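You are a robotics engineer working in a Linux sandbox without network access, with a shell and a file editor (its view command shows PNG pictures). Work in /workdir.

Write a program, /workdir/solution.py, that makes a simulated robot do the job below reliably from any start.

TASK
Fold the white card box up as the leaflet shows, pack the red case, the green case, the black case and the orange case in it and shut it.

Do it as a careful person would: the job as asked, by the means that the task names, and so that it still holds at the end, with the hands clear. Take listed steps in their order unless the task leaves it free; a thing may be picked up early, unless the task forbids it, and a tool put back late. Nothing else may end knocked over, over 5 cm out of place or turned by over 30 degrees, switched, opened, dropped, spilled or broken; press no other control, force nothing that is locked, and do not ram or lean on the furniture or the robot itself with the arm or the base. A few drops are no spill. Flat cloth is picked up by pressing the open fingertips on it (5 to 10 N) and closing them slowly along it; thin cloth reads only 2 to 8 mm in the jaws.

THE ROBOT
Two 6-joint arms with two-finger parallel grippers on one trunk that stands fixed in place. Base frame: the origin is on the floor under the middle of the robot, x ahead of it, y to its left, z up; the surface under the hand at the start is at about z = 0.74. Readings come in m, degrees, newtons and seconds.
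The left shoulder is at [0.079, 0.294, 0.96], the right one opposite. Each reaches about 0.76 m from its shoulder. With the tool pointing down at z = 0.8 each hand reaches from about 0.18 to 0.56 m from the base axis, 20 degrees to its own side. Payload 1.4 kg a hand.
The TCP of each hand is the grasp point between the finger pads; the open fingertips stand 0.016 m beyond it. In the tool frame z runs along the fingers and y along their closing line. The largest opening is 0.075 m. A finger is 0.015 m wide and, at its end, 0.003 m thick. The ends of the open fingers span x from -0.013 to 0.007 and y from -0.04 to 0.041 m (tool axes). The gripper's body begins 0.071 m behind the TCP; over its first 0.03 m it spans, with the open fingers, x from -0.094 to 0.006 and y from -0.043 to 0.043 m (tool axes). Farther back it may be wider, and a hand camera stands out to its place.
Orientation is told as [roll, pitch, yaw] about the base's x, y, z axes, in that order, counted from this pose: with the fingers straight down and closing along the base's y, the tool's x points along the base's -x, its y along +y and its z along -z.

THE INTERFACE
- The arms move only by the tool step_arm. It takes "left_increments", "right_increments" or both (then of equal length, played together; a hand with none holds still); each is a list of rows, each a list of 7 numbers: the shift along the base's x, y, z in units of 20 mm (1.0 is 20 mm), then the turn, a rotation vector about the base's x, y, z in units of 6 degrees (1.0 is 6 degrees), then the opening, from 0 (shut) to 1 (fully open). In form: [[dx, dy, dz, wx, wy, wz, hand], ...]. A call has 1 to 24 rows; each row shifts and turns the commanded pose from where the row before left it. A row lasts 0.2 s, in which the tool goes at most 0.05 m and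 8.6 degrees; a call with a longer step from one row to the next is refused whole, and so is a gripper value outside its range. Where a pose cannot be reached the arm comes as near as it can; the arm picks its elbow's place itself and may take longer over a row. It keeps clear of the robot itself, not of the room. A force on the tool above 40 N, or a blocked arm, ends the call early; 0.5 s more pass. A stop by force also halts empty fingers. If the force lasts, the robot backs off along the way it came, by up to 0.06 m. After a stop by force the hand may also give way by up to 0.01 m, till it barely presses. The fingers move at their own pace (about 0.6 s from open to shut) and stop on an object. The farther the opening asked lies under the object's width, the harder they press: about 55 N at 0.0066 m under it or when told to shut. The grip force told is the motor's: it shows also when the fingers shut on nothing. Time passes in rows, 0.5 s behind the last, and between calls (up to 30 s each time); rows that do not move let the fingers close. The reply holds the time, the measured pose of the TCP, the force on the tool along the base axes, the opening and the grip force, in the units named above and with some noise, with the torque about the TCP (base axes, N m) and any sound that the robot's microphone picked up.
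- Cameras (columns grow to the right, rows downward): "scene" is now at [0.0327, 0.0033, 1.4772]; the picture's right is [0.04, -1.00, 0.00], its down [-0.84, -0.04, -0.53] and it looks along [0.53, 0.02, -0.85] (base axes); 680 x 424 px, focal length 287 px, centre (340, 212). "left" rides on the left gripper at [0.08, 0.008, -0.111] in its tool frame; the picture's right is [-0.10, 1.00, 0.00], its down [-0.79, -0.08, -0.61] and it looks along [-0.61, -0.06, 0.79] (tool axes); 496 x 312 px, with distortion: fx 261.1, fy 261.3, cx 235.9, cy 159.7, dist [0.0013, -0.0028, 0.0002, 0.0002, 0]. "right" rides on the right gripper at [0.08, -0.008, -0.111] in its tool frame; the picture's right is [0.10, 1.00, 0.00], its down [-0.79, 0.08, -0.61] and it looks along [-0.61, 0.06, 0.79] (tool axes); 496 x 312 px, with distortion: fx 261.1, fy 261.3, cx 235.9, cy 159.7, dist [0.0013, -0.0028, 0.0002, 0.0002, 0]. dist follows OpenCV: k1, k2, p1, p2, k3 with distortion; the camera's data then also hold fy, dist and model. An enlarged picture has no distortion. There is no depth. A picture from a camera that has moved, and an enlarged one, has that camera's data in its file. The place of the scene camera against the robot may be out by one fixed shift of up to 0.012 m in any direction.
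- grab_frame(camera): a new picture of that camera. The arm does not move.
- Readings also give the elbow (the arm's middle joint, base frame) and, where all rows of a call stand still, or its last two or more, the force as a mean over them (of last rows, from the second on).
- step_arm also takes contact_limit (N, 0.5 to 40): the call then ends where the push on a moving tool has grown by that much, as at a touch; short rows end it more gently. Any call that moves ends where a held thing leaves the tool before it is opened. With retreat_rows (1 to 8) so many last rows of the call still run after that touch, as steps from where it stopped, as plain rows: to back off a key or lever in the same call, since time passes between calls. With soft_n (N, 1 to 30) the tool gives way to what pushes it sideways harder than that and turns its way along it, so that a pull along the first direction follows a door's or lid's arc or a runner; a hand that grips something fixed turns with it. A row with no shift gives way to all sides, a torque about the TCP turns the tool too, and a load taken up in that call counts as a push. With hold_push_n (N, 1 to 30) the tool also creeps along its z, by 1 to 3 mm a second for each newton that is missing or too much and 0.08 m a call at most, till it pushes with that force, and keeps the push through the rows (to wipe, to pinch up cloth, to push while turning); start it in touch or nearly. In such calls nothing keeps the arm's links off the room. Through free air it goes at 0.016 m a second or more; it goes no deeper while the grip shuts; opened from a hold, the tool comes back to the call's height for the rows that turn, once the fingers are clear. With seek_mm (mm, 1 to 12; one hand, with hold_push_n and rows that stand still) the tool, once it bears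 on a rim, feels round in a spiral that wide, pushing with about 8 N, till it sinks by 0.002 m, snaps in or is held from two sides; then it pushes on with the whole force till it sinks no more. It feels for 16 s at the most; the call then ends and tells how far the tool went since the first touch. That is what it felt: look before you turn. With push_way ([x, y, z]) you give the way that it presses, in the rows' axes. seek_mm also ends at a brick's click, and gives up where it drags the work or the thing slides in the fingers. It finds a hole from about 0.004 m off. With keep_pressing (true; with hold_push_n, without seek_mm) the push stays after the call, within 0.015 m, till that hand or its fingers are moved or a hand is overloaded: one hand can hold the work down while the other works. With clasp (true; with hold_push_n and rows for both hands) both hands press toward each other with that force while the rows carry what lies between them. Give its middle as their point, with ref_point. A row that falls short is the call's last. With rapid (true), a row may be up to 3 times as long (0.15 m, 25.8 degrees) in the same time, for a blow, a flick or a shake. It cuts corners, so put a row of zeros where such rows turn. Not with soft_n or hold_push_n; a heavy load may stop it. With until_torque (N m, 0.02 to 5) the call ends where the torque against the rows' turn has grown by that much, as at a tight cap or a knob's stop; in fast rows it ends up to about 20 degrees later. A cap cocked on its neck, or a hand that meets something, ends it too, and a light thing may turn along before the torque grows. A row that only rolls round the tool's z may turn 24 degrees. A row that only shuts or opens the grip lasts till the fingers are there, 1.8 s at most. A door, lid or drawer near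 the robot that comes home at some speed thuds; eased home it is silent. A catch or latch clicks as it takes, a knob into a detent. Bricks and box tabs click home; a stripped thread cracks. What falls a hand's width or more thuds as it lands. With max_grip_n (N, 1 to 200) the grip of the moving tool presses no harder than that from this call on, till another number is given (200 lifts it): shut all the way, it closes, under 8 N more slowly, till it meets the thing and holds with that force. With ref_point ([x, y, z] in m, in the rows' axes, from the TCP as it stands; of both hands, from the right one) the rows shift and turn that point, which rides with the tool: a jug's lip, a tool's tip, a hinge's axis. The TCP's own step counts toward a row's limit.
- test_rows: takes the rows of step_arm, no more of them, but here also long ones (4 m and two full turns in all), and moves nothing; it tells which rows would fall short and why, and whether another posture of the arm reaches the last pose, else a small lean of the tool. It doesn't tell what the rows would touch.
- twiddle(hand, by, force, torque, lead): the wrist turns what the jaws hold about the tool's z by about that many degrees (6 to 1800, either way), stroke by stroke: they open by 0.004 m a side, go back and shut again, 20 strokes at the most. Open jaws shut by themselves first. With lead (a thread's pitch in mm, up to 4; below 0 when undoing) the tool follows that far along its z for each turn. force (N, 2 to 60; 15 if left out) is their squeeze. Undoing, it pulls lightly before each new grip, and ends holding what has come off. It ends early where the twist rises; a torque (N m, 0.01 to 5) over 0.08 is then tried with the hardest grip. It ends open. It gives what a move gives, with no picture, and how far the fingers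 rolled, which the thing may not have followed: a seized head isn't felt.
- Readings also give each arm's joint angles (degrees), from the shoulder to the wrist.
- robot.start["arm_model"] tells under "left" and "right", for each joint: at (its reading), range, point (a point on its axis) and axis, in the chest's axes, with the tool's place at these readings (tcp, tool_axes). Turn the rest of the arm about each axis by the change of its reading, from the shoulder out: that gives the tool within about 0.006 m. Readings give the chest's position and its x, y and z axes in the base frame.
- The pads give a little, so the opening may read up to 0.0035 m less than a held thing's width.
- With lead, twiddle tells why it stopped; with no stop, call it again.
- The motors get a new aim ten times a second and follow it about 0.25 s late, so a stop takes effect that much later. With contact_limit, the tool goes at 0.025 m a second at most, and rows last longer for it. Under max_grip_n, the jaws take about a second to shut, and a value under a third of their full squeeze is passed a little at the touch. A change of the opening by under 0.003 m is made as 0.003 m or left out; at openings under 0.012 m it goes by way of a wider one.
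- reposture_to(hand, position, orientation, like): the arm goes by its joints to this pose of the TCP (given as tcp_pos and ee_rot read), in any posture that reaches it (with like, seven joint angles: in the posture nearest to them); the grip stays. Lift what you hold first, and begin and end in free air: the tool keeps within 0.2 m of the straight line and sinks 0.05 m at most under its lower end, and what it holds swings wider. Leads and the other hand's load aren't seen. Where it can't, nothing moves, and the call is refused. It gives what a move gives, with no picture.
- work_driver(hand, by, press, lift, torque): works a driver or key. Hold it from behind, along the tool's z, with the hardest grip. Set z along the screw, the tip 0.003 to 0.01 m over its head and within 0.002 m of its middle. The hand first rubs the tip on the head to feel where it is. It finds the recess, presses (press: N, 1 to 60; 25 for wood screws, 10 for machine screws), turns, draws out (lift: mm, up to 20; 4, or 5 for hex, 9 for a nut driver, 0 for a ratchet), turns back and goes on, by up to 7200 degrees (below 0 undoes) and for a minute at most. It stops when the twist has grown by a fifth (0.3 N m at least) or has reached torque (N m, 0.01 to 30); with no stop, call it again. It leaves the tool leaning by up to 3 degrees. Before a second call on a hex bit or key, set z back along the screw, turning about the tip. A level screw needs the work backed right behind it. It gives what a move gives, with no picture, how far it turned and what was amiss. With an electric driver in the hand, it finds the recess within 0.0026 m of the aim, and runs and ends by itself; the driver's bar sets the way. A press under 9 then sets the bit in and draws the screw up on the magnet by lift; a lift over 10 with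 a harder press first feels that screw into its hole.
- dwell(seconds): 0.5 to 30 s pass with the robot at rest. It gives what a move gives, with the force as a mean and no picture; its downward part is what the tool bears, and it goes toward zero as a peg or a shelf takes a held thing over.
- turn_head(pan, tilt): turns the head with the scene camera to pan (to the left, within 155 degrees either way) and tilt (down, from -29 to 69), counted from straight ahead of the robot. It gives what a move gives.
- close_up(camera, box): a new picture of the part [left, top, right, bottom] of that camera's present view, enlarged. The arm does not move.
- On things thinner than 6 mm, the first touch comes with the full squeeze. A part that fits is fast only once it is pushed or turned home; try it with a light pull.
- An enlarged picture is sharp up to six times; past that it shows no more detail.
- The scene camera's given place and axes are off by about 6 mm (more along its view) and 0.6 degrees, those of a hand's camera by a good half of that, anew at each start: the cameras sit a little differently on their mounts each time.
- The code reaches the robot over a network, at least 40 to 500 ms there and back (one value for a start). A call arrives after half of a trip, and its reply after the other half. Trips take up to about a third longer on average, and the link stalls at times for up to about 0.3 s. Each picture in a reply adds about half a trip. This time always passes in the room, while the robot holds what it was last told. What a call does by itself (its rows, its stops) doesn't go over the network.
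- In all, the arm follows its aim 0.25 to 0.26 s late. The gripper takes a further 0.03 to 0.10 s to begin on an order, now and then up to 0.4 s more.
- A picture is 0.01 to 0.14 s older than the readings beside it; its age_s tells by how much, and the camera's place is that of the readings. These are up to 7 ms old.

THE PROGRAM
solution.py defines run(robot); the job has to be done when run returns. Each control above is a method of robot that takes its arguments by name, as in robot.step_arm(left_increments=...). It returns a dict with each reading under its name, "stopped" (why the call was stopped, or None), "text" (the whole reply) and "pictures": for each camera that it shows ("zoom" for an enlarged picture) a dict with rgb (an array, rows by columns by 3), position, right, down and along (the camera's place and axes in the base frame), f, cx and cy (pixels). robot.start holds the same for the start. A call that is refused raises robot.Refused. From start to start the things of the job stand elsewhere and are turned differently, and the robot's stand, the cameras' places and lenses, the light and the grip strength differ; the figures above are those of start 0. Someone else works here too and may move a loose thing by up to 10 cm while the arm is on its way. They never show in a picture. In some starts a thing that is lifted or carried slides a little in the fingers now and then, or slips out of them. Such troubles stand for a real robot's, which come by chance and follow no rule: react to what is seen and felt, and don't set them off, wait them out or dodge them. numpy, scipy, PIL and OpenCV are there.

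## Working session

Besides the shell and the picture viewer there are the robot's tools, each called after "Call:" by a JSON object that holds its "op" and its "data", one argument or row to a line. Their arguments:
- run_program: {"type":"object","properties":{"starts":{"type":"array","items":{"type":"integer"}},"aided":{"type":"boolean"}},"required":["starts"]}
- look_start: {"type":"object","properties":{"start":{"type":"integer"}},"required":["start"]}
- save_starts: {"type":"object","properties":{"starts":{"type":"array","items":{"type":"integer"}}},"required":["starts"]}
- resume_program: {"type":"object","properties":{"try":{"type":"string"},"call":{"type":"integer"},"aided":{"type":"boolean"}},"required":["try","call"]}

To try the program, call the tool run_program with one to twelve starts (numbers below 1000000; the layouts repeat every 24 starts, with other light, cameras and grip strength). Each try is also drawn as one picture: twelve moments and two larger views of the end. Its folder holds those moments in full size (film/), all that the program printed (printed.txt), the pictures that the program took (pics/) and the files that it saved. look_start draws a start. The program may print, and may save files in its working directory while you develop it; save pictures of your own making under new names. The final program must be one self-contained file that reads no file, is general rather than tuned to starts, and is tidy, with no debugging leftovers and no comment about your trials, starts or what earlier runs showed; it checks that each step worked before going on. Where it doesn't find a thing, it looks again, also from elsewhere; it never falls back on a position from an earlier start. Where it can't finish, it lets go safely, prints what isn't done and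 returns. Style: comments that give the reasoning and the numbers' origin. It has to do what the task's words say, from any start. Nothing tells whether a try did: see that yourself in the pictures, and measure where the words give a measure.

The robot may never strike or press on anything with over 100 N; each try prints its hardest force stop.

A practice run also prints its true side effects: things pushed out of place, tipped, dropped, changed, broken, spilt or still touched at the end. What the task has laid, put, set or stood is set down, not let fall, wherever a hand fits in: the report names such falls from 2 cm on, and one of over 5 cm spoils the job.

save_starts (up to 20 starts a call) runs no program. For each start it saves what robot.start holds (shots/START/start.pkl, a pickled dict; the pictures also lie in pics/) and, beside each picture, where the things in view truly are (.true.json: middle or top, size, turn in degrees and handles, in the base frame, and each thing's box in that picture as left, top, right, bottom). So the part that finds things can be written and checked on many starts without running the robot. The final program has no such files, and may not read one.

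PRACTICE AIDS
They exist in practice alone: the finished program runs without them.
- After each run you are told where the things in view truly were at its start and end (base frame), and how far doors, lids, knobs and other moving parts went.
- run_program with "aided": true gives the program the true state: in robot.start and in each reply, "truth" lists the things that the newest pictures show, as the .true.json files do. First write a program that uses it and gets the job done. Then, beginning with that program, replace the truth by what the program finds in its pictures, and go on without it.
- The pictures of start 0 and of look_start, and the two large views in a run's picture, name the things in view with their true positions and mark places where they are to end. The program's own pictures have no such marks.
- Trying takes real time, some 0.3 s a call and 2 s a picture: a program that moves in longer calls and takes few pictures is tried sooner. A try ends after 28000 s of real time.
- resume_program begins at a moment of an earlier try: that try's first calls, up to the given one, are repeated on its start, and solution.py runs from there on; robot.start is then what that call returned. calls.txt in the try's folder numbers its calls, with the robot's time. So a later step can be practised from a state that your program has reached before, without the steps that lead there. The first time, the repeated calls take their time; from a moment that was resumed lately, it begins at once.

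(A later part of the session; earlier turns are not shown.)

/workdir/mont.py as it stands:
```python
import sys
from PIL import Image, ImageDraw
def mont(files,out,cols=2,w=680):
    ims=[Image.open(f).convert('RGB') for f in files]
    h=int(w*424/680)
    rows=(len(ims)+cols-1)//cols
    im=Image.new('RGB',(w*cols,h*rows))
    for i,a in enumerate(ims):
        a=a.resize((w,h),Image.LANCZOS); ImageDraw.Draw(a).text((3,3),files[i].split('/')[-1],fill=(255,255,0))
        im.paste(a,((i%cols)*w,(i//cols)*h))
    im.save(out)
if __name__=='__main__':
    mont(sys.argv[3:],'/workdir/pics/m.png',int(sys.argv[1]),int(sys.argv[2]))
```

```bash
cd /workdir; cat src/i_carry.py src/j_wall.py src/k_lid.py; cat src/x1.py src/x2.py
```

```text
# ---------------------------------------------------------------- moving the box and the cases

def between(a, b, t):
    return Frame(a.x + t * (b.x - a.x), a.y + t * (b.y - a.y), a.yaw + t * wrap(b.yaw - a.yaw))


def riding(frame, grip, lift=0.0, gap=None):
    """The waypoint of a grip that is given in a frame."""
    return Way(frame(grip.p) + [0, 0, lift], frame.R @ grip.R, grip.gap if gap is None else gap)


class Carrier(Ears):
    def wall_grips(self):
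        """Grips from above on the standing walls, 22 mm deep, in the box frame."""
        for name in ("left side", "right side"):
            angle, s = self.angles.get(name, 0), np.sign(PANELS[name][1][1])
            if angle > 55:
                for lean in (90 - angle, 0):
                    for yaw in (0, 180):
                        for pitch in (0, 15, -15):
                            point = np.array([0, s * (0.0865 + 0.02 * np.sin(rad(lean))), 0.021])
                            yield name, Way(point, rot_x(rad(-s * lean)) @ from_angles(0, pitch, yaw), 0.035), 1e-4 * abs(pitch) + 0.002 * (lean == 0)

    def plan_carry(self, target):
        best = (-1, None, None)
        for name, grip, cost in self.wall_grips():
            points = self.obstacles([name])
            for hand in HANDS:
                margins = [room(hand, riding(self.box, grip), points)]
                margins += [room(hand, riding(between(self.box, target, t), grip)) for t in (0.33, 0.67, 1)]
                best = max(best, (min(*margins, 0.012) - cost, hand, grip), key=lambda option: option[0])
        return best

    def carry(self, hand, grip, target):
        """Slide the box to a new place by one of its walls."""
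        self.fly({hand: riding(self.box, grip)})
        self.move({hand: Way(gap=0.0)}, rest=4, max_grip_n=20)
        count = int(max(np.hypot(target.x - self.box.x, target.y - self.box.y) / 0.03, abs(wrap(target.yaw - self.box.yaw)) / 0.15)) + 1
        path = [riding(between(self.box, target, t), grip, 0.004, 0.0) for t in np.linspace(0, 1, count + 1)]
        self.move({hand: path + [riding(target, grip, 0, 0.0)]}, step=0.01, spin=3.0)
        self.move({hand: Way(gap=grip.gap)}, rest=2)
        self.box = target

    def move_case(self, hand, grip, start, end):
        self.fly({hand: riding(start, grip, 0.025, 0.062)})
        self.move({hand: riding(start, grip, 0, 0.062)}, step=0.008)
        self.move({hand: Way(gap=0.0)}, rest=4, max_grip_n=15)
        self.fly({hand: riding(end, grip, 0.015, 0.0)})
        self.move({hand: [riding(end, grip, 0, 0.0), Way(push=(0, 0, -1.5))]}, step=0.005)
        self.move({hand: Way(gap=0.050)}, rest=2)
        self.move({hand: riding(end, grip, 0.03, 0.050)})

    def plan_case(self, hand, start, ends, points=()):
        best = (-1, None, None)
        for quarter in range(4):
            for pitch in (0, -15, -30, 15):
                grip = Way((0, 0, 0.006), from_angles(0, pitch, 90 * quarter), 0.062)
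                first = room(hand, riding(start, grip))
                for end in ends:
                    score = min(first, room(hand, riding(end, grip, 0, 0.05), points), 0.01) - 1e-4 * abs(pitch)
                    best = max(best, (score, grip, end), key=lambda option: option[0])
        return best


# ---------------------------------------------------------------- the front wall

class Roller(Carrier):
    def kink(self, crease):
        """Pinch the standing wall's upper part and bend it in against the wall."""
        hand = crease.hand

        def pinch(wall, tilt, gap, push=(0, 0)):
            r, z = 0.046 * np.cos(rad(wall)), 0.046 * np.sin(rad(wall)) + CARD / 2
            return crease.at(r + max(gap, CARD) / 2, z, push, tilt, max(gap, CARD)).after(Way(gap=0)), gap

        def held(wall, tilt, gap=0.0, push=(0, 0)):
            way = crease.at(0.046 * np.cos(rad(wall)) + gap / 2, 0.046 * np.sin(rad(wall)) + CARD / 2, push, tilt, gap)
            return way

        self.move({hand: [held(78, 9, 0.02, (-1, 0)), held(78, 9, 0.02, (-1, 0)), held(78, 9, 0.0)]}, step=0.006, max_grip_n=30, rest=3)
        self.trace(hand); self.peek('front wall')
        self.move({hand: [held(55, -5), held(30, -12), held(8, -17, 0, (0, -2))]}, step=0.004, spin=3.0, rest=1)
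        self.trace(hand); self.peek('front wall')
        self.move({hand: [held(20, -10), held(33, 0)]}, step=0.004, spin=3.0)
        self.move({hand: held(33, 0, 0.03)}, rest=2)
        self.move({hand: Way(self.arm[hand].goal.p + [0, 0, 0.06])})
        self.peek('front wall')

    def roll_over(self, crease):
        """The outer finger stands the wall up, then the inner one rolls its upper part down over the ears."""
        hand = crease.hand

        def tip(r, z, tilt, gap, *push):
            """By the tip of the finger that is nearer to the floor's middle."""
            return crease.at((r + gap * np.cos(rad(tilt))) / 1000, (z - gap * np.sin(rad(tilt))) / 1000, push or (0, 0), tilt, gap / 1000)

        self.fly({hand: tip(72, 50, 20, 44)})
        self.move({hand: [tip(53, 53, 20, 44, -0.5, 0), tip(33, 61, 20, 44, -1.4, 0), tip(12, 65, 20, 44, -2, -1.2),
                          tip(-9, 61, 20, 44, -2, -3), tip(-20, 55, 20, 44, -1, -6)]}, step=0.005)
        self.trace(hand); self.peek('front wall')
        self.angles.update({"front wall": 78, "wall top": 66, "inner wall": 19})
        self.let_go(other(hand))
        for name in ("left side", "right side"):
            self.press_side(other(hand), name)
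            self.trace(hand); self.peek('front wall')
        self.park([other(hand)])
        checkpoint(self, 'seated')
        self.roll_home(crease)

    def roll_home(self, crease):
        hand = crease.hand

        def tip(r, z, tilt, gap, *push):
            """By the tip of the finger that is nearer to the floor's middle."""
            return crease.at((r + gap * np.cos(rad(tilt))) / 1000, (z - gap * np.sin(rad(tilt))) / 1000, push or (0, 0), tilt, gap / 1000)

        self.move({hand: [tip(-25, 45, 15, 36, 1, -6.5), tip(-28, 35, 8, 32, 1, -7.5), tip(-27, 25, 0, 30, 1, -6.5)]}, step=0.004, max_grip_n=200)
        self.trace(hand); self.peek('front wall')
        self.move({hand: [tip(-31, 13, 0, 33, 0.5, -6), tip(-31, 3, 0, 33, 0, -4)]}, step=0.004)
        self.trace(hand); self.peek('front wall')
        self.move({hand: tip(-4, 3, 0, 0, 0, -2)}, rest=4, step=0.005)
        checkpoint(self, 'shut')
        for gap in (0.0, 0.0045, 0.008, 0.0112):
            self.move({hand: Way(gap=gap, push=(0, 0, -2))}, rest=6)
            self.trace(hand); self.peek('front wall')
            print(self.reply[hand + '_grip_force'])
        self.move({hand: tip(-14, 3, 0, 22)}, rest=2)
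        self.trace(hand); self.peek('front wall')
        self.move({hand: tip(-35, 6, 0, 60)}, rest=2)

    def press_side(self, hand, name):
        """Push a side wall upright for a moment, clear of the other hand."""
        points, there = self.obstacles([name]), balls(other(hand), self.arm[other(hand)].goal)
        back = -np.sign(PANELS[name][1][1])
        best = (-1, None)
        for flip in (1, -1):
            for lean in (-30, -20, -10, 0, 10, 20, 30):
                for along in (0, 0.015, 0.03):
                    crease = Crease(self.box, name, hand, flip, lean, back * along)
                    ways = [crease.at(0.026, 0.028, (0, 0), 5, 0.04), crease.at(0.001, 0.028, (-2.2, 0), 0, 0.03)]
                    margin = min(min(room(hand, w, points) for w in ways), 0.008)
                    if margin > 0:
                        margin = min(margin, *(apart(balls(hand, w), there) for w in ways))
                    best = max(best, (margin - 0.05 * along - 2e-5 * abs(lean), ways, flip, lean, along), key=lambda option: option[0])
        print(name, best[0], best[2:])
        ways = best[1]
        self.fly({hand: ways[0]})
        self.move({hand: ways[1]}, step=0.005, rest=1)
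        self.trace(hand); self.peek('front wall')
        self.move({hand: ways[0]}, step=0.006)

    def plan_press_top(self, hand):
        """Shut fingers that lean over the floor, their sloping edge across the top of the front wall."""
        there = balls(other(hand), self.arm[other(hand)].goal)
        best = (-1, None)
        for v in (-0.07, -0.055, -0.04, 0.04, 0.055, 0.07):
            for yaw in (-30, -15, 0, 15, 30):
                for pitch in (20, 28, 36):
                    for roll in (-20, -10, 0, 10, 20):
                        R = self.box.R @ from_angles(roll, pitch, yaw)
                        way = Way(self.box(-0.055, v, 0.048) - R @ [-0.014, 0, -0.008], R, 0.0)
                        margin = min(room(hand, way), 0.01)
                        if margin > 0:
                            margin += min(apart(balls(hand, way), there), 0.03) - 1e-4 * (abs(roll) + pitch) - 0.05 * abs(v)
                        best = max(best, (margin, way, v, yaw, pitch, roll), key=lambda option: option[0])
        print(best[0], best[2:], apart(balls(hand, best[1]), there))
        return best[1]


# ---------------------------------------------------------------- the lid

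LID, FLAP, HEIGHT = 0.112, 0.035, 0.0445


class Hinge(Crease):
    """The back wall and the lid as one chain, pushed by the fingers from behind."""

    TILT, REACH = 32, 0.06

    def __init__(self, box, hand, flip, lean, along):
        super().__init__(box, "back wall", hand, flip, lean, along)

    def at(self, r, z, push=(0, 0), gap=0.0):
        return super().at(r, z, push, self.TILT, gap)

    def on_flap(self, angle, flap, gap=0.0, lift=0.0, off=0.0):
        """The fingers astride the flap, 18 mm deep less off, with the back wall raised by angle.

        The push is square to the lid: the back wall's crease then has the longer lever and
        yields, while the lid's own only flexes by some 9 degrees.
        """
        slopes = rad(np.cumsum([angle, min(angle, 9) * (lift > 0), flap]))
        r, z = np.array([np.cos(slopes), np.sin(slopes)]) @ [0.043, LID, 0.017 + off]
        way = Crease.at(self, r, z + CARD / 2, lift * np.array([-np.sin(slopes[1]), np.cos(slopes[1])]), 90 - deg(slopes[2]), 0.0)
        way.p, way.gap = self.site(r, self.along, z + CARD / 2), gap
        return way

    def on_lid(self, slope, gap=0.0, push=(0, 0)):
        """The leading fingertip on the lid, slope degrees open; the other one trails by gap."""
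        c, s = np.cos(rad(slope)), np.sin(rad(slope))
        r, z = -self.REACH * c + CARD / 2 * s, HEIGHT + self.REACH * s + CARD / 2 * c
        push = np.add(push, (-np.interp(slope, [24, 45, 90], [0.9, 1.4, 3.1]), -3 * min(2 * c, 1)))
        return self.at(r + gap * np.cos(rad(self.TILT)), z - gap * np.sin(rad(self.TILT)), push, gap)

    def astride(self, slope, push=(0, 0)):
        """One fingertip on the lid and one behind the back wall."""
        gap = 0.066
        z = HEIGHT + CARD / 2 + (gap * np.cos(rad(self.TILT)) - CARD / 2) * np.tan(rad(slope))
        return self.at(CARD / 2, z - gap * np.sin(rad(self.TILT)), np.add(push, (0, -3)), gap)


class Tuck(Crease):
    """The shut fingers on the flap's outer face, from the front."""

    def __init__(self, box, hand, flip, lean, along):
        super().__init__(box, "front wall", hand, flip, lean, along)

    def on_flap(self, slope, bend, off=0.0):
        """With the lid slope degrees open and the flap bent by bend; off is a distance from its face."""
        lever, c, s = 0.024, np.cos(rad(bend - slope)), np.sin(rad(bend - slope))
        r = LID * np.cos(rad(slope)) + lever * c + (CARD / 2 + off) * s - 0.123
        z = HEIGHT + LID * np.sin(rad(slope)) - lever * s + (CARD / 2 + off) * c
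        force = 0.17 / lever * self.strain(bend)
        return self.at(r, z, (-force * s, -force * c), 35, 0.0)


class Closer(Roller):
    def paddles(self, hand, yaws, force):
        """Poses of the shut fingers with the end of their sloping edge on the top of the front wall."""
        for v, yaw, pitch, roll in product((-0.05, -0.025, 0, 0.025, 0.05), yaws, (28, 36), (-15, 0, 15)):
            R = self.box.R @ from_angles(roll, pitch, yaw)
            way = Way(self.box(-0.051, v, 0.046) - R @ [-0.006, 0, 0], R, 0.0, self.box.R @ [3.5, 0, -force])
            if room(hand, way) > 0.004:
                yield way, 1e-4 * (abs(roll) + 0.3 * abs(wrap(yaw, 180))) + 0.2 * abs(v)

    def plan_lid(self, hand):
        options = []
        for flip, lean in product((1, -1), (0, 12, -12)):
            hinge = Hinge(self.box, hand, flip, lean, 0)
            flap = self.angles["flap"]
            ways = [hinge.on_flap(0, flap, 0.024, 0, 0.03), hinge.on_flap(0, flap), hinge.on_flap(55, flap, 0, 1.3), hinge.at(0.16, 0.05),
                    hinge.on_lid(90), hinge.on_lid(40)]
            margin = min(*(room(hand, w) for w in ways + [hinge.astride(24, (-7, 0)), hinge.astride(0, (0, -6))]), 0.015)
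            if margin > 0:
                busy = all_balls(hand, ways)
                for hold, cost in self.paddles(other(hand), (150, 165, 180, 195, 210), 24):
                    options.append((margin + min(apart(balls(other(hand), hold), busy), 0.04) - cost - 2e-4 * abs(lean), hinge, hold, ways))
        for _, hinge, hold, ways in sorted(options, key=lambda option: -option[0])[:10]:
            ends = {hand: ways[0], other(hand): Way(hold.p + [0, 0, 0.012], hold.R, 0.0)}
            paths = self.plan_flight(ends, {hand: ways, other(hand): [hold] * len(ways)}, 2)
            if paths:
                return hinge, hold, paths
        raise Trouble("no way to get at the lid")

    def raise_lid(self, hinge, hold, paths):
        hand = hinge.hand
        self.travel(paths)
        self.settle([other(hand)])
        self.move({other(hand): [Way(hold.p, hold.R), hold]}, step=0.005)
        flap = self.angles["flap"]
        self.move({hand: hinge.on_flap(0, flap, 0.024)}, step=0.008)
        self.move({hand: Way(gap=0.0)}, rest=4, max_grip_n=15)
        self.trace(hand); self.peek('back wall')
        self.move({hand: [hinge.on_flap(a, flap, 0, 1.3 * min(a / 12, 1)) for a in (4, 9, 16, 24, 34, 44, 55)]}, step=0.008, spin=3.0)
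        self.trace(hand); self.peek('back wall')
        self.move({hand: [hinge.on_flap(44, flap, 0, 0.8), hinge.on_flap(27, flap), hinge.on_flap(27, flap, 0.03)]}, step=0.008, spin=3.0, rest=1)
        self.move({hand: [hinge.on_flap(27, flap, 0.03, 0, 0.03), hinge.at(0.19, 0.11), hinge.at(0.16, 0.05)]})
        self.trace(hand); self.peek('back wall')
        self.move({hand: [hinge.at(0.12, 0.05, (-1, 0)), hinge.at(0.09, 0.055, (-1.8, 0)), hinge.at(0.062, 0.058, (-2.2, 0))]}, step=0.008)
        self.trace(hand); self.peek('back wall')
        self.move({hand: [hinge.at(0.045, 0.08, (-2.2, 0)), hinge.at(0.02, 0.098, (-2.2, 0))]}, step=0.008)
        self.trace(hand); self.peek('back wall')
        self.move({hand: [hinge.on_lid(s) for s in (90, 75, 60, 50, 40)]}, step=0.006)
        self.trace(hand); self.peek('back wall')
        self.move({hand: hinge.on_lid(40, GAP)}, step=0.006)
        self.let_go(other(hand))
        away = self.arm[other(hand)].goal
        self.move({other(hand): Way(away.p + self.box.R @ [-0.06, 0, 0.02])})
        self.move({hand: [hinge.on_lid(24, GAP), hinge.astride(24, (-1, 0))]}, step=0.005)
        self.trace(hand); self.peek('back wall')

    def tuck_in(self, hinge, tuck, bend):
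        back, front = hinge.hand, tuck.hand
        outward, stiffen = hinge.site.R[:, 0], [0.0]

        def backing(way, slope=24):
            """The hand behind the box answers the push on the flap, and keeps its place."""
            stiffen[0] -= 0.7 * SOFTEST * self.arm[back].miss() @ outward
            return {back: hinge.astride(slope, (stiffen[0] - max(way.push @ outward, 1), 0))}

        self.fly({front: tuck.on_flap(24, tuck.rest, 0.015)})
        self.crease = tuck
        self.follow(front, dense([tuck.on_flap(24, a) for a in np.linspace(tuck.rest, bend, 8)], 0.003), backing=backing)
        self.trace(back); self.peek('back wall')
        low = tuck.on_flap(17, bend)
        low.push = self.arm[front].goal.push + [0, 0, -1]
        behind = backing(low, 14)
        behind[back].push += [0, 0, -2]
        self.move({front: low, **behind}, step=0.003)
        self.trace(front); self.trace(back); self.peek('back wall')
        self.move({front: Way(), back: hinge.astride(11, (-1, -2))}, step=0.003)
        self.move({front: Way(low.p - 0.03 * outward + [0, 0, 0.015])})
        self.trace(back); self.peek('back wall')
        self.move({back: hinge.astride(0, (-1, -5))}, step=0.003)
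        self.trace(back); self.peek('back wall')
def run(robot):
    j = restore(Closer, robot, 80, 'flap'); j.k = 0; j.only = ('back wall', 'lid', 'flap', 'left wing', 'right wing')
    hinge, hold, paths = j.plan_lid('left')
    print(hinge.flip, hinge.lean, j.box.local(hold.p))
    j.raise_lid(hinge, hold, paths)
    j.angles.update({'back wall': 90, 'lid': 66})
    checkpoint(j, 'astride')
    opts = []
    for flip, lean in product((1, -1), (0, 12, -12)):
        t = Tuck(j.box, 'right', flip, lean, 0); t.rest = j.angles['flap']
        opts.append((min(room('right', t.on_flap(24, t.rest)), room('right', t.on_flap(17, 100)), .015) - 2e-4 * abs(lean), t))
    sc, t = max(opts, key=lambda o: o[0]); print(sc, t.flip, t.lean)
    j.tuck_in(hinge, t, 101)
    checkpoint(j, 'down')
    j.let_go('left'); j.move({'left': Way(j.arm['left'].goal.p + [0, 0.02, .06])}); j.peek('back wall')
    j.park(); cheat(j, 'end'); j.peek('back wall')
def run(robot):
    j = restore(Closer, robot, 67, 'down'); j.k = 0; j.only = ('back wall', 'lid', 'flap', 'left wing', 'right wing', 'left back ear', 'right back ear')
    c = Hinge(j.box, 'left', 1, 12, 0)
    j.move({'left': c.on_lid(0, 28)}, step=.004); j.trace('left'); j.peek('back wall')
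    j.move({'left': c.on_lid(0, 6)}, step=.004)
    for i in range(3): r = j.robot.dwell(seconds=30)
    print(r['text'][-300:])
    for s in (2, 5, 9):
        j.move({'left': c.on_lid(s, 0)}, step=.002, rest=3); j.trace('left'); j.peek('back wall')
    j.move({'left': [c.on_lid(25, -1), c.on_lid(45, -1.5), c.on_lid(70, -.8), c.at(.06, .12)]}, step=.005); j.peek('back wall')
    j.park(); j.peek('back wall'); j.robot.dwell(seconds=30); j.peek('back wall')
    print([o for o in j.robot.truth if o['name'].endswith(('lid', 'box'))])
```

```bash
cd /workdir; cat src/z_dev.py mk.sh dev/fake.py; for r in 027 030 031 035 036 042 047 048 071; do echo "=== $r"; d=$(ls -d runs/${r}_*); awk '/^def run/{f=1} f' $d/solution.py | head -60; done
```

```text
import pickle, glob, sys
from PIL import Image
np.set_printoptions(precision=2, suppress=True, linewidth=200)
class Tap:
    def __init__(s, robot, n=0):
        s._r = robot; s.n = n; s.start = robot.start; s.Refused = robot.Refused; s.truth = robot.start.get('truth'); s.t = 0
    def __getattr__(s, name):
        f = getattr(s._r, name)
        def g(**k):
            s.n += 1
            r = f(**k)
            if r.get('pictures'): s.truth = r.get('truth')
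            s.t = r.get('time', s.t)
            return r
        return g
def checkpoint(j, name):
    d = {k: v for k, v in j.__dict__.items() if k not in ('robot', 'crease', 'trace', 'send')}
    pickle.dump((j.robot.n, plainify(d)), open(f'ck_{name}.pkl', 'wb')); print('CK', name, j.robot.n, j.robot.t)
def plainify(o):
    if type(o).__name__ in ('Arm', 'Way', 'Frame', 'View'): return {'__c': type(o).__name__, 'd': plainify(o.__dict__)}
    if isinstance(o, dict): return {k: plainify(v) for k, v in o.items()}
    if isinstance(o, (list, tuple)): return type(o)(plainify(v) for v in o)
    return o
def revive(o):
    if isinstance(o, dict) and '__c' in o:
        c = globals()[o['__c']]; x = c.__new__(c); x.__dict__.update(revive(o['d'])); o['__c'] == 'Way' and x.__dict__.setdefault('twist', np.zeros(3)); return x
    if isinstance(o, dict): return {k: revive(v) for k, v in o.items()}
    if isinstance(o, (list, tuple)): return type(o)(revive(v) for v in o)
    return o
def restore(cls, robot, run, name):
    n, d = pickle.load(open(glob.glob(f'/workdir/runs/{run:03d}_*/ck_{name}.pkl')[0], 'rb'))
    j = cls.__new__(cls); j.__dict__.update(revive(d)); j.robot = Tap(robot, n); return j
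def state(j):
    t = j.robot.truth or []
    sh = lambda n: ''.join(w[0] for w in n[15:].split()) + ('' if n[15:] != 'left side' else '')
    return ' '.join(f"{sh(o['name'])}={o['now']:.0f}" for o in t if 'now' in o and 'box' in o['name']) + ' ' + str([(o['centre'], o['yaw'] + 90, o['tilt']) for o in t if o['name'] == 'white card box'])
def snap(j, name, at=(0, 0, .02), r=.1, cam='scene'):
    v = j.look_at(j.box(np.array(at) + np.array([[r, r, 0], [-r, -r, 0], [r, -r, 0], [-r, r, 0]]) * [.6, 1, 1]), 0) if cam == 'scene' else j.look(cam)
    Image.fromarray(v.rgb).save(name + '.png')
    pickle.dump(plainify(dict(view=v, box=j.box, truth=j.robot.truth, arm=j.arm)), open(name + '.pkl', 'wb'))
    print(name, j.robot.t, state(j)); return v
def tell(j, tag, hs=HANDS):
    print(tag, *[f"{h[0]}: {j.box.local(j.arm[h].pose()[0])*1000} miss{j.arm[h].miss()@j.box.R*1000} load{j.arm[h].load()@j.box.R} gap{j.arm[h].gap*1000:.1f}" for h in hs])
def W(j, p, rpy=None, gap=None, push=(0, 0, 0), off=(0, 0, 0)):
    R = j.box.R @ (from_angles(*rpy) if len(np.shape(rpy)) == 1 else rpy)
    return Way(j.box(np.array(p) / 1000) - R @ np.array(off) / 1000, R, None if gap is None else gap / 1000, j.box.R @ np.array(push, float))
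def ang(j, name, at=(0, 0, .02), r=.05, save=None):
    v = j.look_at(j.box(np.array(at) + np.array([[r, r, 0], [-r, -r, 0]])), 0)
    if save: Image.fromarray(v.rgb).save(save + '.png')
    return ([o['now'] for o in j.robot.truth if o['name'] == 'white card box ' + name] or [None])[0]
def where(j):
    j.look('scene'); return [(o['centre'], round(o['yaw'] + 90, 1)) for o in j.robot.truth if o['name'] == 'white card box']

TRUE = {n: 'white card box ' + n.replace('wing', 'lid wing').replace('flap', 'lid flap') for n in PANELS}
def true_box(t):
    b = [o for o in t if o['name'] == 'white card box'][0]
    yaw = rad(b['yaw'] + 90); P = []; Q = []
    for n in ('left side', 'right side', 'front wall', 'back wall'):
        for o in t:
            if o['name'] == TRUE[n]: P.append(PANELS[n][1][:2]); Q.append(o['pivot'][:2])
    P = np.array(P + [[0, 0]]); Q = np.array(Q + [b['centre'][:2]])
    f = least_squares(lambda x: np.r_[(P @ rot_z(x[2])[:2, :2].T + x[:2] - Q).ravel(), (x[2] - yaw) * .06], [*b['centre'][:2], yaw]).x
    return Frame(*f), b['tilt']
def cheat(j, tag=None):
    v = j.look_at(j.box(np.array([[-.15, .13, 0], [-.15, -.13, 0], [.25, .12, 0], [.25, -.12, 0]])), 0)
    t = j.robot.truth
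    if not any(o['name'] == 'white card box' for o in t): j.look('scene'); t = j.robot.truth
    prior = (j.box, dict(j.angles))
    b, tilt = true_box(t); j.box = Frame(b.x + .0041, b.y + .0038, b.yaw + rad(.3))
    j.angles = dict(j.angles); j.angles.update({n: o['now'] for n in PANELS for o in t if o['name'] == TRUE[n] and 'now' in o})
    j.cases = dict(getattr(j, 'cases', {})); j.cases.update({o['name'][:-5]: Frame(o['centre'][0] + .004, o['centre'][1] + .004, rad(o['yaw'])) for o in t if o['name'].endswith(' case')})
    if tag:
        Image.fromarray(v.rgb).save(tag + '.png')
        pickle.dump(plainify(dict(view=v, box=j.box, angles=j.angles, truth=t, arm=j.arm, prior=prior)), open(tag + '.pkl', 'wb'))
    print('>', tag, round(j.robot.t), j.box, tilt, ' '.join(f"{''.join(w[0] for w in n.split()) if ' ' in n else n}={a:.0f}" for n, a in j.angles.items() if abs(a) > .5))
def tracer(j, hand):
    a = j.arm[hand]; print('   ', hand[0], (j.box.local(a.pose()[0]) * 1000).round(), 'miss', (a.miss() @ j.box.R * 1000).round(), 'push', (a.goal.push @ j.box.R).round(1), 'load', (a.load() @ j.box.R).round(1), round(a.gap * 1000, 1), *[l for l in j.reply['text'].split('\n') if 'ound' in l or 'lick' in l])
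def peek(j, name, only=None):
    j.k = getattr(j, 'k', 0) + 1
    v = j.look_at(j.box(PANELS[name][1] + np.array([[.07, .07, 0], [-.07, -.07, .05]])), 0); Image.fromarray(v.rgb).save(f'p{j.k:02d}.png')
    print('        ', j.k, ' '.join(f"{''.join(w[0] for w in n.split()) if ' ' in n else n}={o['now']:.0f}" for n in PANELS for o in j.robot.truth if o['name'] == TRUE[n] and 'now' in o and (abs(o['now']) > .5) and n in getattr(j, 'only', PANELS)))
Body.peek = peek; Body.trace = tracer

def log(*a):
    with open('log.txt', 'a') as f: print(*a, file=f)
def ctrace(j, h):
    c = j.crease; a = j.arm[h]
    log(' ', c.name, h[0], (np.array(c.finger(a)) * 1000).round(), 'miss', (a.miss() @ c.site.R * 1000)[::2].round(), 'shift', round(c.shift * 1000, 1), round(c.table * 1000, 1), 'push', (a.goal.push @ c.site.R)[::2].round(1), 'F', (a.force @ c.site.R).round())
#!/bin/bash
cd /workdir/src; cat [a-w]_*.py z_dev.py $1.py > ../solution.py; python3 -m py_compile ../solution.py
"""Runs solution.py against a contact-free kinematic stand-in, to catch coding errors."""
import sys, os, pickle, runpy, numpy as np
os.chdir('/tmp'); sys.path.insert(0,'/workdir')
import solution as S
from scipy.spatial.transform import Rotation
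class Fake:
    Refused = RuntimeError
    def __init__(s, start=11):
        s.start = pickle.load(open(f'/workdir/shots/{start}/start.pkl','rb')); s.t=0
        s.st = {h: [np.array(s.start[h+'_tcp_pos']), S.from_angles(*s.start[h+'_ee_rot']), 1.0] for h in S.HANDS}
    def reply(s):
        r = dict(stopped=None, text='', time=s.t, pictures={}, truth=[])
        for h,(p,R,g) in s.st.items():
            r[h+'_tcp_pos']=list(p); r[h+'_ee_rot']=list(Rotation.from_matrix(R@S.DOWN).as_euler('xyz',degrees=True)); r[h+'_opening']=g*.075
            r[h+'_wrist_force']=[0,0,0]; r[h+'_joint angles']=[0]*7; r[h+'_grip_force']=0
        return r
    def step_arm(s, **k):
        for h in S.HANDS:
            rows = k.get(h+'_increments', [])
            assert len(rows)<=24
            for row in rows:
                assert np.linalg.norm(row[:3])*.02<=.05 and np.linalg.norm(row[3:6])*6<=8.6, ('row too long',h,row)
                s.st[h]=[s.st[h][0]+np.array(row[:3])*.02, S.turn(np.radians(row[3:6])*6)@s.st[h][1], row[6]]
            n=len(rows)
        s.t+=.2*max(len(k.get(h+'_increments',[])) for h in S.HANDS)+.7
        return s.reply()
    def test_rows(s, **k): return dict(text='every row is in reach')
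    def dwell(s, **k): return s.reply()
    def turn_head(s, **k): return s.reply()
    def grab_frame(s, camera): return dict(pictures={camera:s.start['pictures'][camera]}, truth=[])
    def close_up(s, camera, box): return dict(pictures={'zoom':s.start['pictures'][camera]}, truth=[])
f=Fake()
old=S.restore
def restore(cls, robot, run, name):
    j=old(cls,robot,run,name)
    for h in S.HANDS:
        p,R=j.arm[h].command; f.st[h]=[p-R@S.TIP,R,j.arm[h].gap/.075]
    return j
S.restore=restore
S.cheat=lambda j,tag=None: ([j.angles.setdefault(n,0) for n in S.PANELS], j.__dict__.setdefault('cases',dict(green=S.Frame(.328,.166,-.16),red=S.Frame(.374,.252,.7),black=S.Frame(.371,-.205,2.3),orange=S.Frame(.516,-.233,-2))))
S.Body.peek=lambda j,n:None
S.tracer=S.Body.trace=lambda j,h:None
S.run(f)
=== 027
def run(robot):
    j = restore(Folder, robot, 9, 'cal')
    j.angles = {}; print(j.box)
    for name, spots in (('left side', [(0, -.035), (0, -.01)]), ('right side', [(0, .03), (0, .01)])):
        cheat(j)
        score, c, hold = j.plan_fold(name, spots, 138)
        print(name, score, c.hand, c.flip, c.lean)
        j.hold(other(c.hand), hold, 16)
        j.pry(c); cheat(j, name[0] + 'a'); c.put(j.box)
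        j.bend(c, j.angles[name], 138); cheat(j, name[0] + 'b')
        j.let_go(other(c.hand)); j.park()
    cheat(j, 'end')
    checkpoint(j, 'sides')
=== 030
def run(robot):
    j = restore(Ears, robot, 27, 'sides'); j.k = 0
    for name in ('left front ear', 'left back ear', 'right front ear', 'right back ear'):
        cheat(j)
        score, g, hold = j.plan_ear(name)
        print(name, round(score, 3), g.hand, g.flip, g.pitch)
        j.hold(other(g.hand), hold, 10)
        j.sweep_ear(g)
        j.angles[name] = 72
        j.let_go(other(g.hand)); j.park()
    cheat(j, 'end')
    checkpoint(j, 'ears')
=== 031
def run(robot):
    j = restore(Roller, robot, 30, 'ears'); j.k = 0
    cheat(j, 'a')
    for name, hand, (x, y) in (('green', 'left', (.33, .36)), ('red', 'left', (.41, .36)), ('black', 'right', (.28, -.265))):
        score, grip, end = j.plan_case(hand, j.cases[name], [Frame(x, y, a) for a in rad([0, 90, 180, 270])])
        print(name, score, end)
        j.move_case(hand, grip, j.cases[name], end)
    j.park()
    B = Frame(.37, 0, rad(90))
    score, hand, grip = j.plan_carry(B); print(score, hand, grip.p, grip.R[:, 2])
    j.carry(hand, grip, B); j.park(); cheat(j, 'b')
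    checkpoint(j, 'B')
    name = 'front wall'
    score, c, hold = j.plan_fold(name, [(.03, 0), (.015, 0)], 90)
    print(name, score, c.hand, c.flip, c.lean)
    j.hold(other(c.hand), hold, 14)
    j.pry(c); cheat(j, 'c'); c.put(j.box)
    j.bend(c, j.angles[name], 88); cheat(j, 'd'); c.put(j.box)
    checkpoint(j, 'raised')
    j.roll_over(c, j.angles[name])
    j.let_go(other(c.hand)); j.park()
    cheat(j, 'end')
    checkpoint(j, 'wall')
=== 035
def run(robot):
    j = restore(Roller, robot, 31, 'B'); j.k = 0
    for name, hand, flip, press, grip, top in (('left wing', 'left', -1, 22, 9, 35), ('flap', 'left', 1, 27, 12, 35), ('wall top', 'right', -1, 27, 12, 45), ('right wing', 'left', 1, 22, 9, 35)):
        c = Crease(j.box, name, hand, flip, 0, -.016 * (name == 'wall top'))
        m = [round(room(hand, c.pinch(a), j.obstacles(family(name))), 3) for a in (0, top)]
        print(name, m)
        if min(m) < 0: continue
        j.pinch_up(c, press, grip, top); j.park(); cheat(j, name)
    checkpoint(j, 'pried')
=== 036
def run(robot):
    j = restore(Roller, robot, 35, 'pried'); j.k = 0
    name = 'front wall'
    score, c, hold = j.plan_fold(name, [(.02, 0), (.02, .02), (.03, 0)], 90)
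    j.hold(other(c.hand), hold, 16)
    j.lift(c, 5.6, 78)
    j.kink(c); cheat(j, 'd'); c.put(j.box)
    checkpoint(j, 'kinked')
    j.roll_over(c)
    j.let_go(other(c.hand)); j.park()
    cheat(j, 'end')
    checkpoint(j, 'wall')
=== 042
def run(robot):
    j = restore(Roller, robot, 36, 'kinked'); j.k = 0
    c = Crease(j.box,'front wall','right',-1,0)
    j.roll_over(c)
    j.let_go(other(c.hand)); j.park()
    cheat(j, 'end')
    checkpoint(j, 'wall')
=== 047
def run(robot):
    j = restore(Roller, robot, 42, 'seated'); j.k = 0
    c = Crease(j.box,'front wall','right',-1,0)
    j.roll_home(c)
    j.park()
    cheat(j, 'end')
    checkpoint(j, 'wall')
=== 048
def run(robot):
    j = restore(Roller, robot, 47, 'shut'); j.k = 0
    j.angles.update({'front wall': 90, 'wall top': 90, 'inner wall': 90, 'left side': 90, 'right side': 90, 'left front ear': 90, 'right front ear': 90})
    hand = 'right'
    j.move({hand: Way(gap=0.0075, push=(0, 0, -2))}, rest=2)
    w = j.plan_press_top('left')
    j.hold('left', w, 5)
    for f in (10, 15, 20, 25):
        j.move({'left': Way(push=(0, 0, -f))}, rest=2)
        j.trace('left'); j.peek('front wall')
        if 'lick' in j.reply['text']: break
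    j.move({hand: Way(gap=0.03)}, rest=3); j.trace('right'); j.peek('front wall')
    j.let_go('left')
    j.move({hand: Way(gap=0.075)}, rest=3); j.peek('front wall')
    j.park()
    cheat(j, 'end')
    checkpoint(j, 'wall')
=== 071
def run(robot):
    j = restore(Closer, robot, 48, 'wall'); j.k = 0; j.only = ('back wall', 'lid', 'flap', 'left wing', 'right wing', 'left back ear', 'right back ear')
    j.angles.update({'flap': 6, 'left wing': 5, 'right wing': 2})
    for name in ('left back ear', 'right back ear'):
        keep = j.box; j.box = Frame(keep.x + .005, keep.y, keep.yaw - .04)
        score, g, hold = j.plan_ear(name); j.box = keep; print(score, g.hand, g.flip, g.pitch)
        j.hold(other(g.hand), hold)
        j.sweep_ear(g, 3)
        j.let_go(other(g.hand)); j.park()
    checkpoint(j, 'ears')
    for name, spots, top in (('right wing', [(.135, 0.03), (.135, 0), (.17, .03)], 180), ('left wing', [(.135, -0.03), (.135, 0), (.17, -.03)], 180), ('flap', [(.13, 0), (.13, .04), (.13, -.04)], 100)):
        if name == 'flap': checkpoint(j, 'wings')
        score, c, hold = j.plan_fold(name, spots, 135, force=22)
        print(name, score, c.hand, c.flip, c.lean)
        j.hold(other(c.hand), hold, c.at(c.length + .012, .010))
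        j.pry(c)
        j.bend(c, 12, top); j.peek(name)
        j.let_go(other(c.hand)); j.angles[name] = 95; j.park(); cheat(j, name)
    checkpoint(j, 'flap')
    for name, hand, u, v in (('green', 'left', .017, .03), ('red', 'left', .017, -.03), ('black', 'right', -.024, .03), ('orange', 'right', -.024, -.03)):
        ends = [Frame(*j.box(u, v, 0)[:2], j.box.yaw + k * np.pi / 2) for k in range(4)]
        for e in ends: e.origin = e.origin + [0, 0, CARD]
        best = (-1,)
        for q in range(4):
            for pitch in (0, -15, -30, 15):
                grip = Way((0, 0, 0.006), from_angles(0, pitch, 90 * q), 0.062)
                first = room(hand, riding(j.cases[name], grip))
                for e in ends:
                    w = riding(e, grip, 0, .05)
                    if abs(w.R[:, 1] @ j.box.R[:, 1]) < .9: continue
                    sc = min(first, room(hand, w, j.obstacles()), .01) - 1e-4 * abs(pitch)
                    best = max(best, (sc, grip, e, q, pitch), key=lambda o: o[0])
        j.move_case(hand, best[1], j.cases[name], best[2])
        j.park([hand])
    cheat(j, 'packed'); j.peek('back wall')
    checkpoint(j, 'ready')
```

View /workdir/runs/083_start11/end.png

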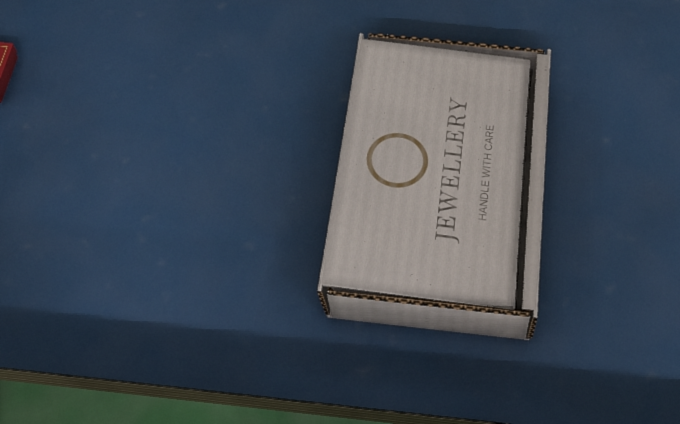

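```bash
cd /workdir; ls runs/*/*.pkl | grep -v ck_ | sed 's/runs\///' | tr '\n' ' '; ls dev; cat dev/tops.py; ls runs/083_start11
```

```text
005_start10/b0.pkl 005_start10/b1.pkl 005_start10/b2.pkl 005_start10/ball.pkl 005_start10/c_left0.pkl 005_start10/c_left1.pkl 005_start10/c_left10.pkl 005_start10/c_left11.pkl 005_start10/c_left12.pkl 005_start10/c_left13.pkl 005_start10/c_left2.pkl 005_start10/c_left3.pkl 005_start10/c_left4.pkl 005_start10/c_left5.pkl 005_start10/c_left6.pkl 005_start10/c_left7.pkl 005_start10/c_left8.pkl 005_start10/c_left9.pkl 005_start10/c_right0.pkl 005_start10/c_right1.pkl 005_start10/c_right10.pkl 005_start10/c_right11.pkl 005_start10/c_right12.pkl 005_start10/c_right13.pkl 005_start10/c_right2.pkl 005_start10/c_right3.pkl 005_start10/c_right4.pkl 005_start10/c_right5.pkl 005_start10/c_right6.pkl 005_start10/c_right7.pkl 005_start10/c_right8.pkl 005_start10/c_right9.pkl 005_start10/g0.pkl 005_start10/g1.pkl 005_start10/g2.pkl 005_start10/g3.pkl 006_start11/p.pkl 007_start11/h1.pkl 007_start11/h2.pkl 007_start11/h3.pkl 007_start11/h4.pkl 008_start11/gx0.pkl 008_start11/gx1.pkl 008_start11/gy0.pkl 008_start11/gy1.pkl 009_start11/a.pkl 010_start11/a0.pkl 010_start11/a1.pkl 010_start11/a2.pkl 010_start11/a3.pkl 010_start11/a4.pkl 010_start11/a5.pkl 010_start11/a6.pkl 010_start11/a7.pkl 010_start11/a8.pkl 026_start11/end.pkl 027_start11/end.pkl 027_start11/la.pkl 027_start11/lb.pkl 027_start11/ra.pkl 027_start11/rb.pkl 028_start11/end.pkl 029_start11/end.pkl 030_start11/end.pkl 031_start11/a.pkl 031_start11/b.pkl 031_start11/c.pkl 031_start11/d.pkl 032_start11/c.pkl 033_start11/c.pkl 033_start11/d.pkl 033_start11/end.pkl 035_start11/flap.pkl 035_start11/left wing.pkl 035_start11/right wing.pkl 035_start11/wall top.pkl 036_start11/d.pkl 036_start11/end.pkl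 037_start11/end.pkl 038_start11/end.pkl 040_start11/end.pkl 043_start11/end.pkl 044_start11/end.pkl 045_start11/end.pkl 046_start11/end.pkl 047_start11/end.pkl 048_start11/end.pkl 049_start11/flap.pkl 049_start11/right wing.pkl 050_start11/flap.pkl 050_start11/right wing.pkl 052_start11/flap.pkl 052_start11/right wing.pkl 054_start11/probe.pkl 055_start11/probe.pkl 056_start11/flap.pkl 056_start11/left wing.pkl 056_start11/right wing.pkl 057_start11/black.pkl 057_start11/green.pkl 057_start11/left wing.pkl 057_start11/orange.pkl 057_start11/red.pkl 058_start11/end.pkl 058_start11/left wing.pkl 059_start11/end.pkl 060_start11/end.pkl 061_start11/left back ear.pkl 061_start11/right back ear.pkl 062_start11/end.pkl 062_start11/left wing.pkl 063_start11/left wing.pkl 063_start11/packed.pkl 064_start11/end.pkl 065_start11/end.pkl 066_start11/end.pkl 067_start11/end.pkl 071_start11/right wing.pkl 072_start11/flap.pkl 072_start11/left wing.pkl 072_start11/right wing.pkl 075_start11/flap.pkl 075_start11/left wing.pkl 075_start11/right wing.pkl 076_start11/flap.pkl 076_start11/left wing.pkl 076_start11/right wing.pkl 077_start11/left wing.pkl 078_start11/flap.pkl 078_start11/left wing.pkl 078_start11/right wing.pkl 079_start11/flap.pkl 079_start11/left wing.pkl 079_start11/right wing.pkl 080_start11/flap.pkl 080_start11/left wing.pkl 080_start11/right wing.pkl 081_start11/end.pkl 082_start11/end.pkl 083_start11/end.pkl cal10.pkl
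e1.py
e2.py
e3.py
fake.py
kin.py
lib.py
probe_s.pkl
rect.npy
rob.py
slot.py
t1.py
t2.py
t_cal.py
t_cal2.py
t_kp.py
t_probe.py
t_probe2.py
t_rect.py
t_tip.py
tops.py
vis.py
import sys; sys.path.insert(0,'/workdir/dev')
from lib import *
import json
ims=[]
for s in range(16):
    st=pickle.load(open(f'/workdir/shots/{s}/start.pkl','rb')); v=View(st['pictures']['scene'])
    x=np.arange(0.85,0.10,-0.003); y=np.arange(0.60,-0.55,-0.003)
    t=np.clip(v.top_view(x,y,TABLE)*1.4,0,255).astype(np.uint8).copy()
    for X in (.2,.4,.6): cv2.line(t,(0,int((.85-X)/.003)),(400,int((.85-X)/.003)),(255,255,0),1)
    for Y in (.4,.2,0,-.2,-.4): cv2.line(t,(int((.6-Y)/.003),0),(int((.6-Y)/.003),300),(255,255,0) if Y else (255,0,0),1)
    cv2.putText(t,str(s),(2,20),0,.7,(255,0,0),2); ims.append(t)
Image.fromarray(np.vstack([np.hstack(ims[i:i+4]) for i in range(0,16,4)])).save('/workdir/pics/tops.png')
calls.txt
ck_astride.pkl
ck_down.pkl
end.pkl
end.png
film
film.png
p01.png
p02.png
p03.png
p04.png
p05.png
p06.png
p07.png
p08.png
p09.png
p10.png
p11.png
p12.png
p13.png
pics
printed.txt
solution.py
```

```bash
cd /workdir; python3 mont.py 3 600 runs/027_start11/la.png runs/027_start11/end.png runs/030_start11/end.png runs/031_start11/b.png runs/036_start11/d.png runs/048_start11/end.png runs/080_start11/flap.png runs/063_start11/packed.png runs/065_start11/end.png; python3 dev/tops.py
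```

```text
(no output)
```

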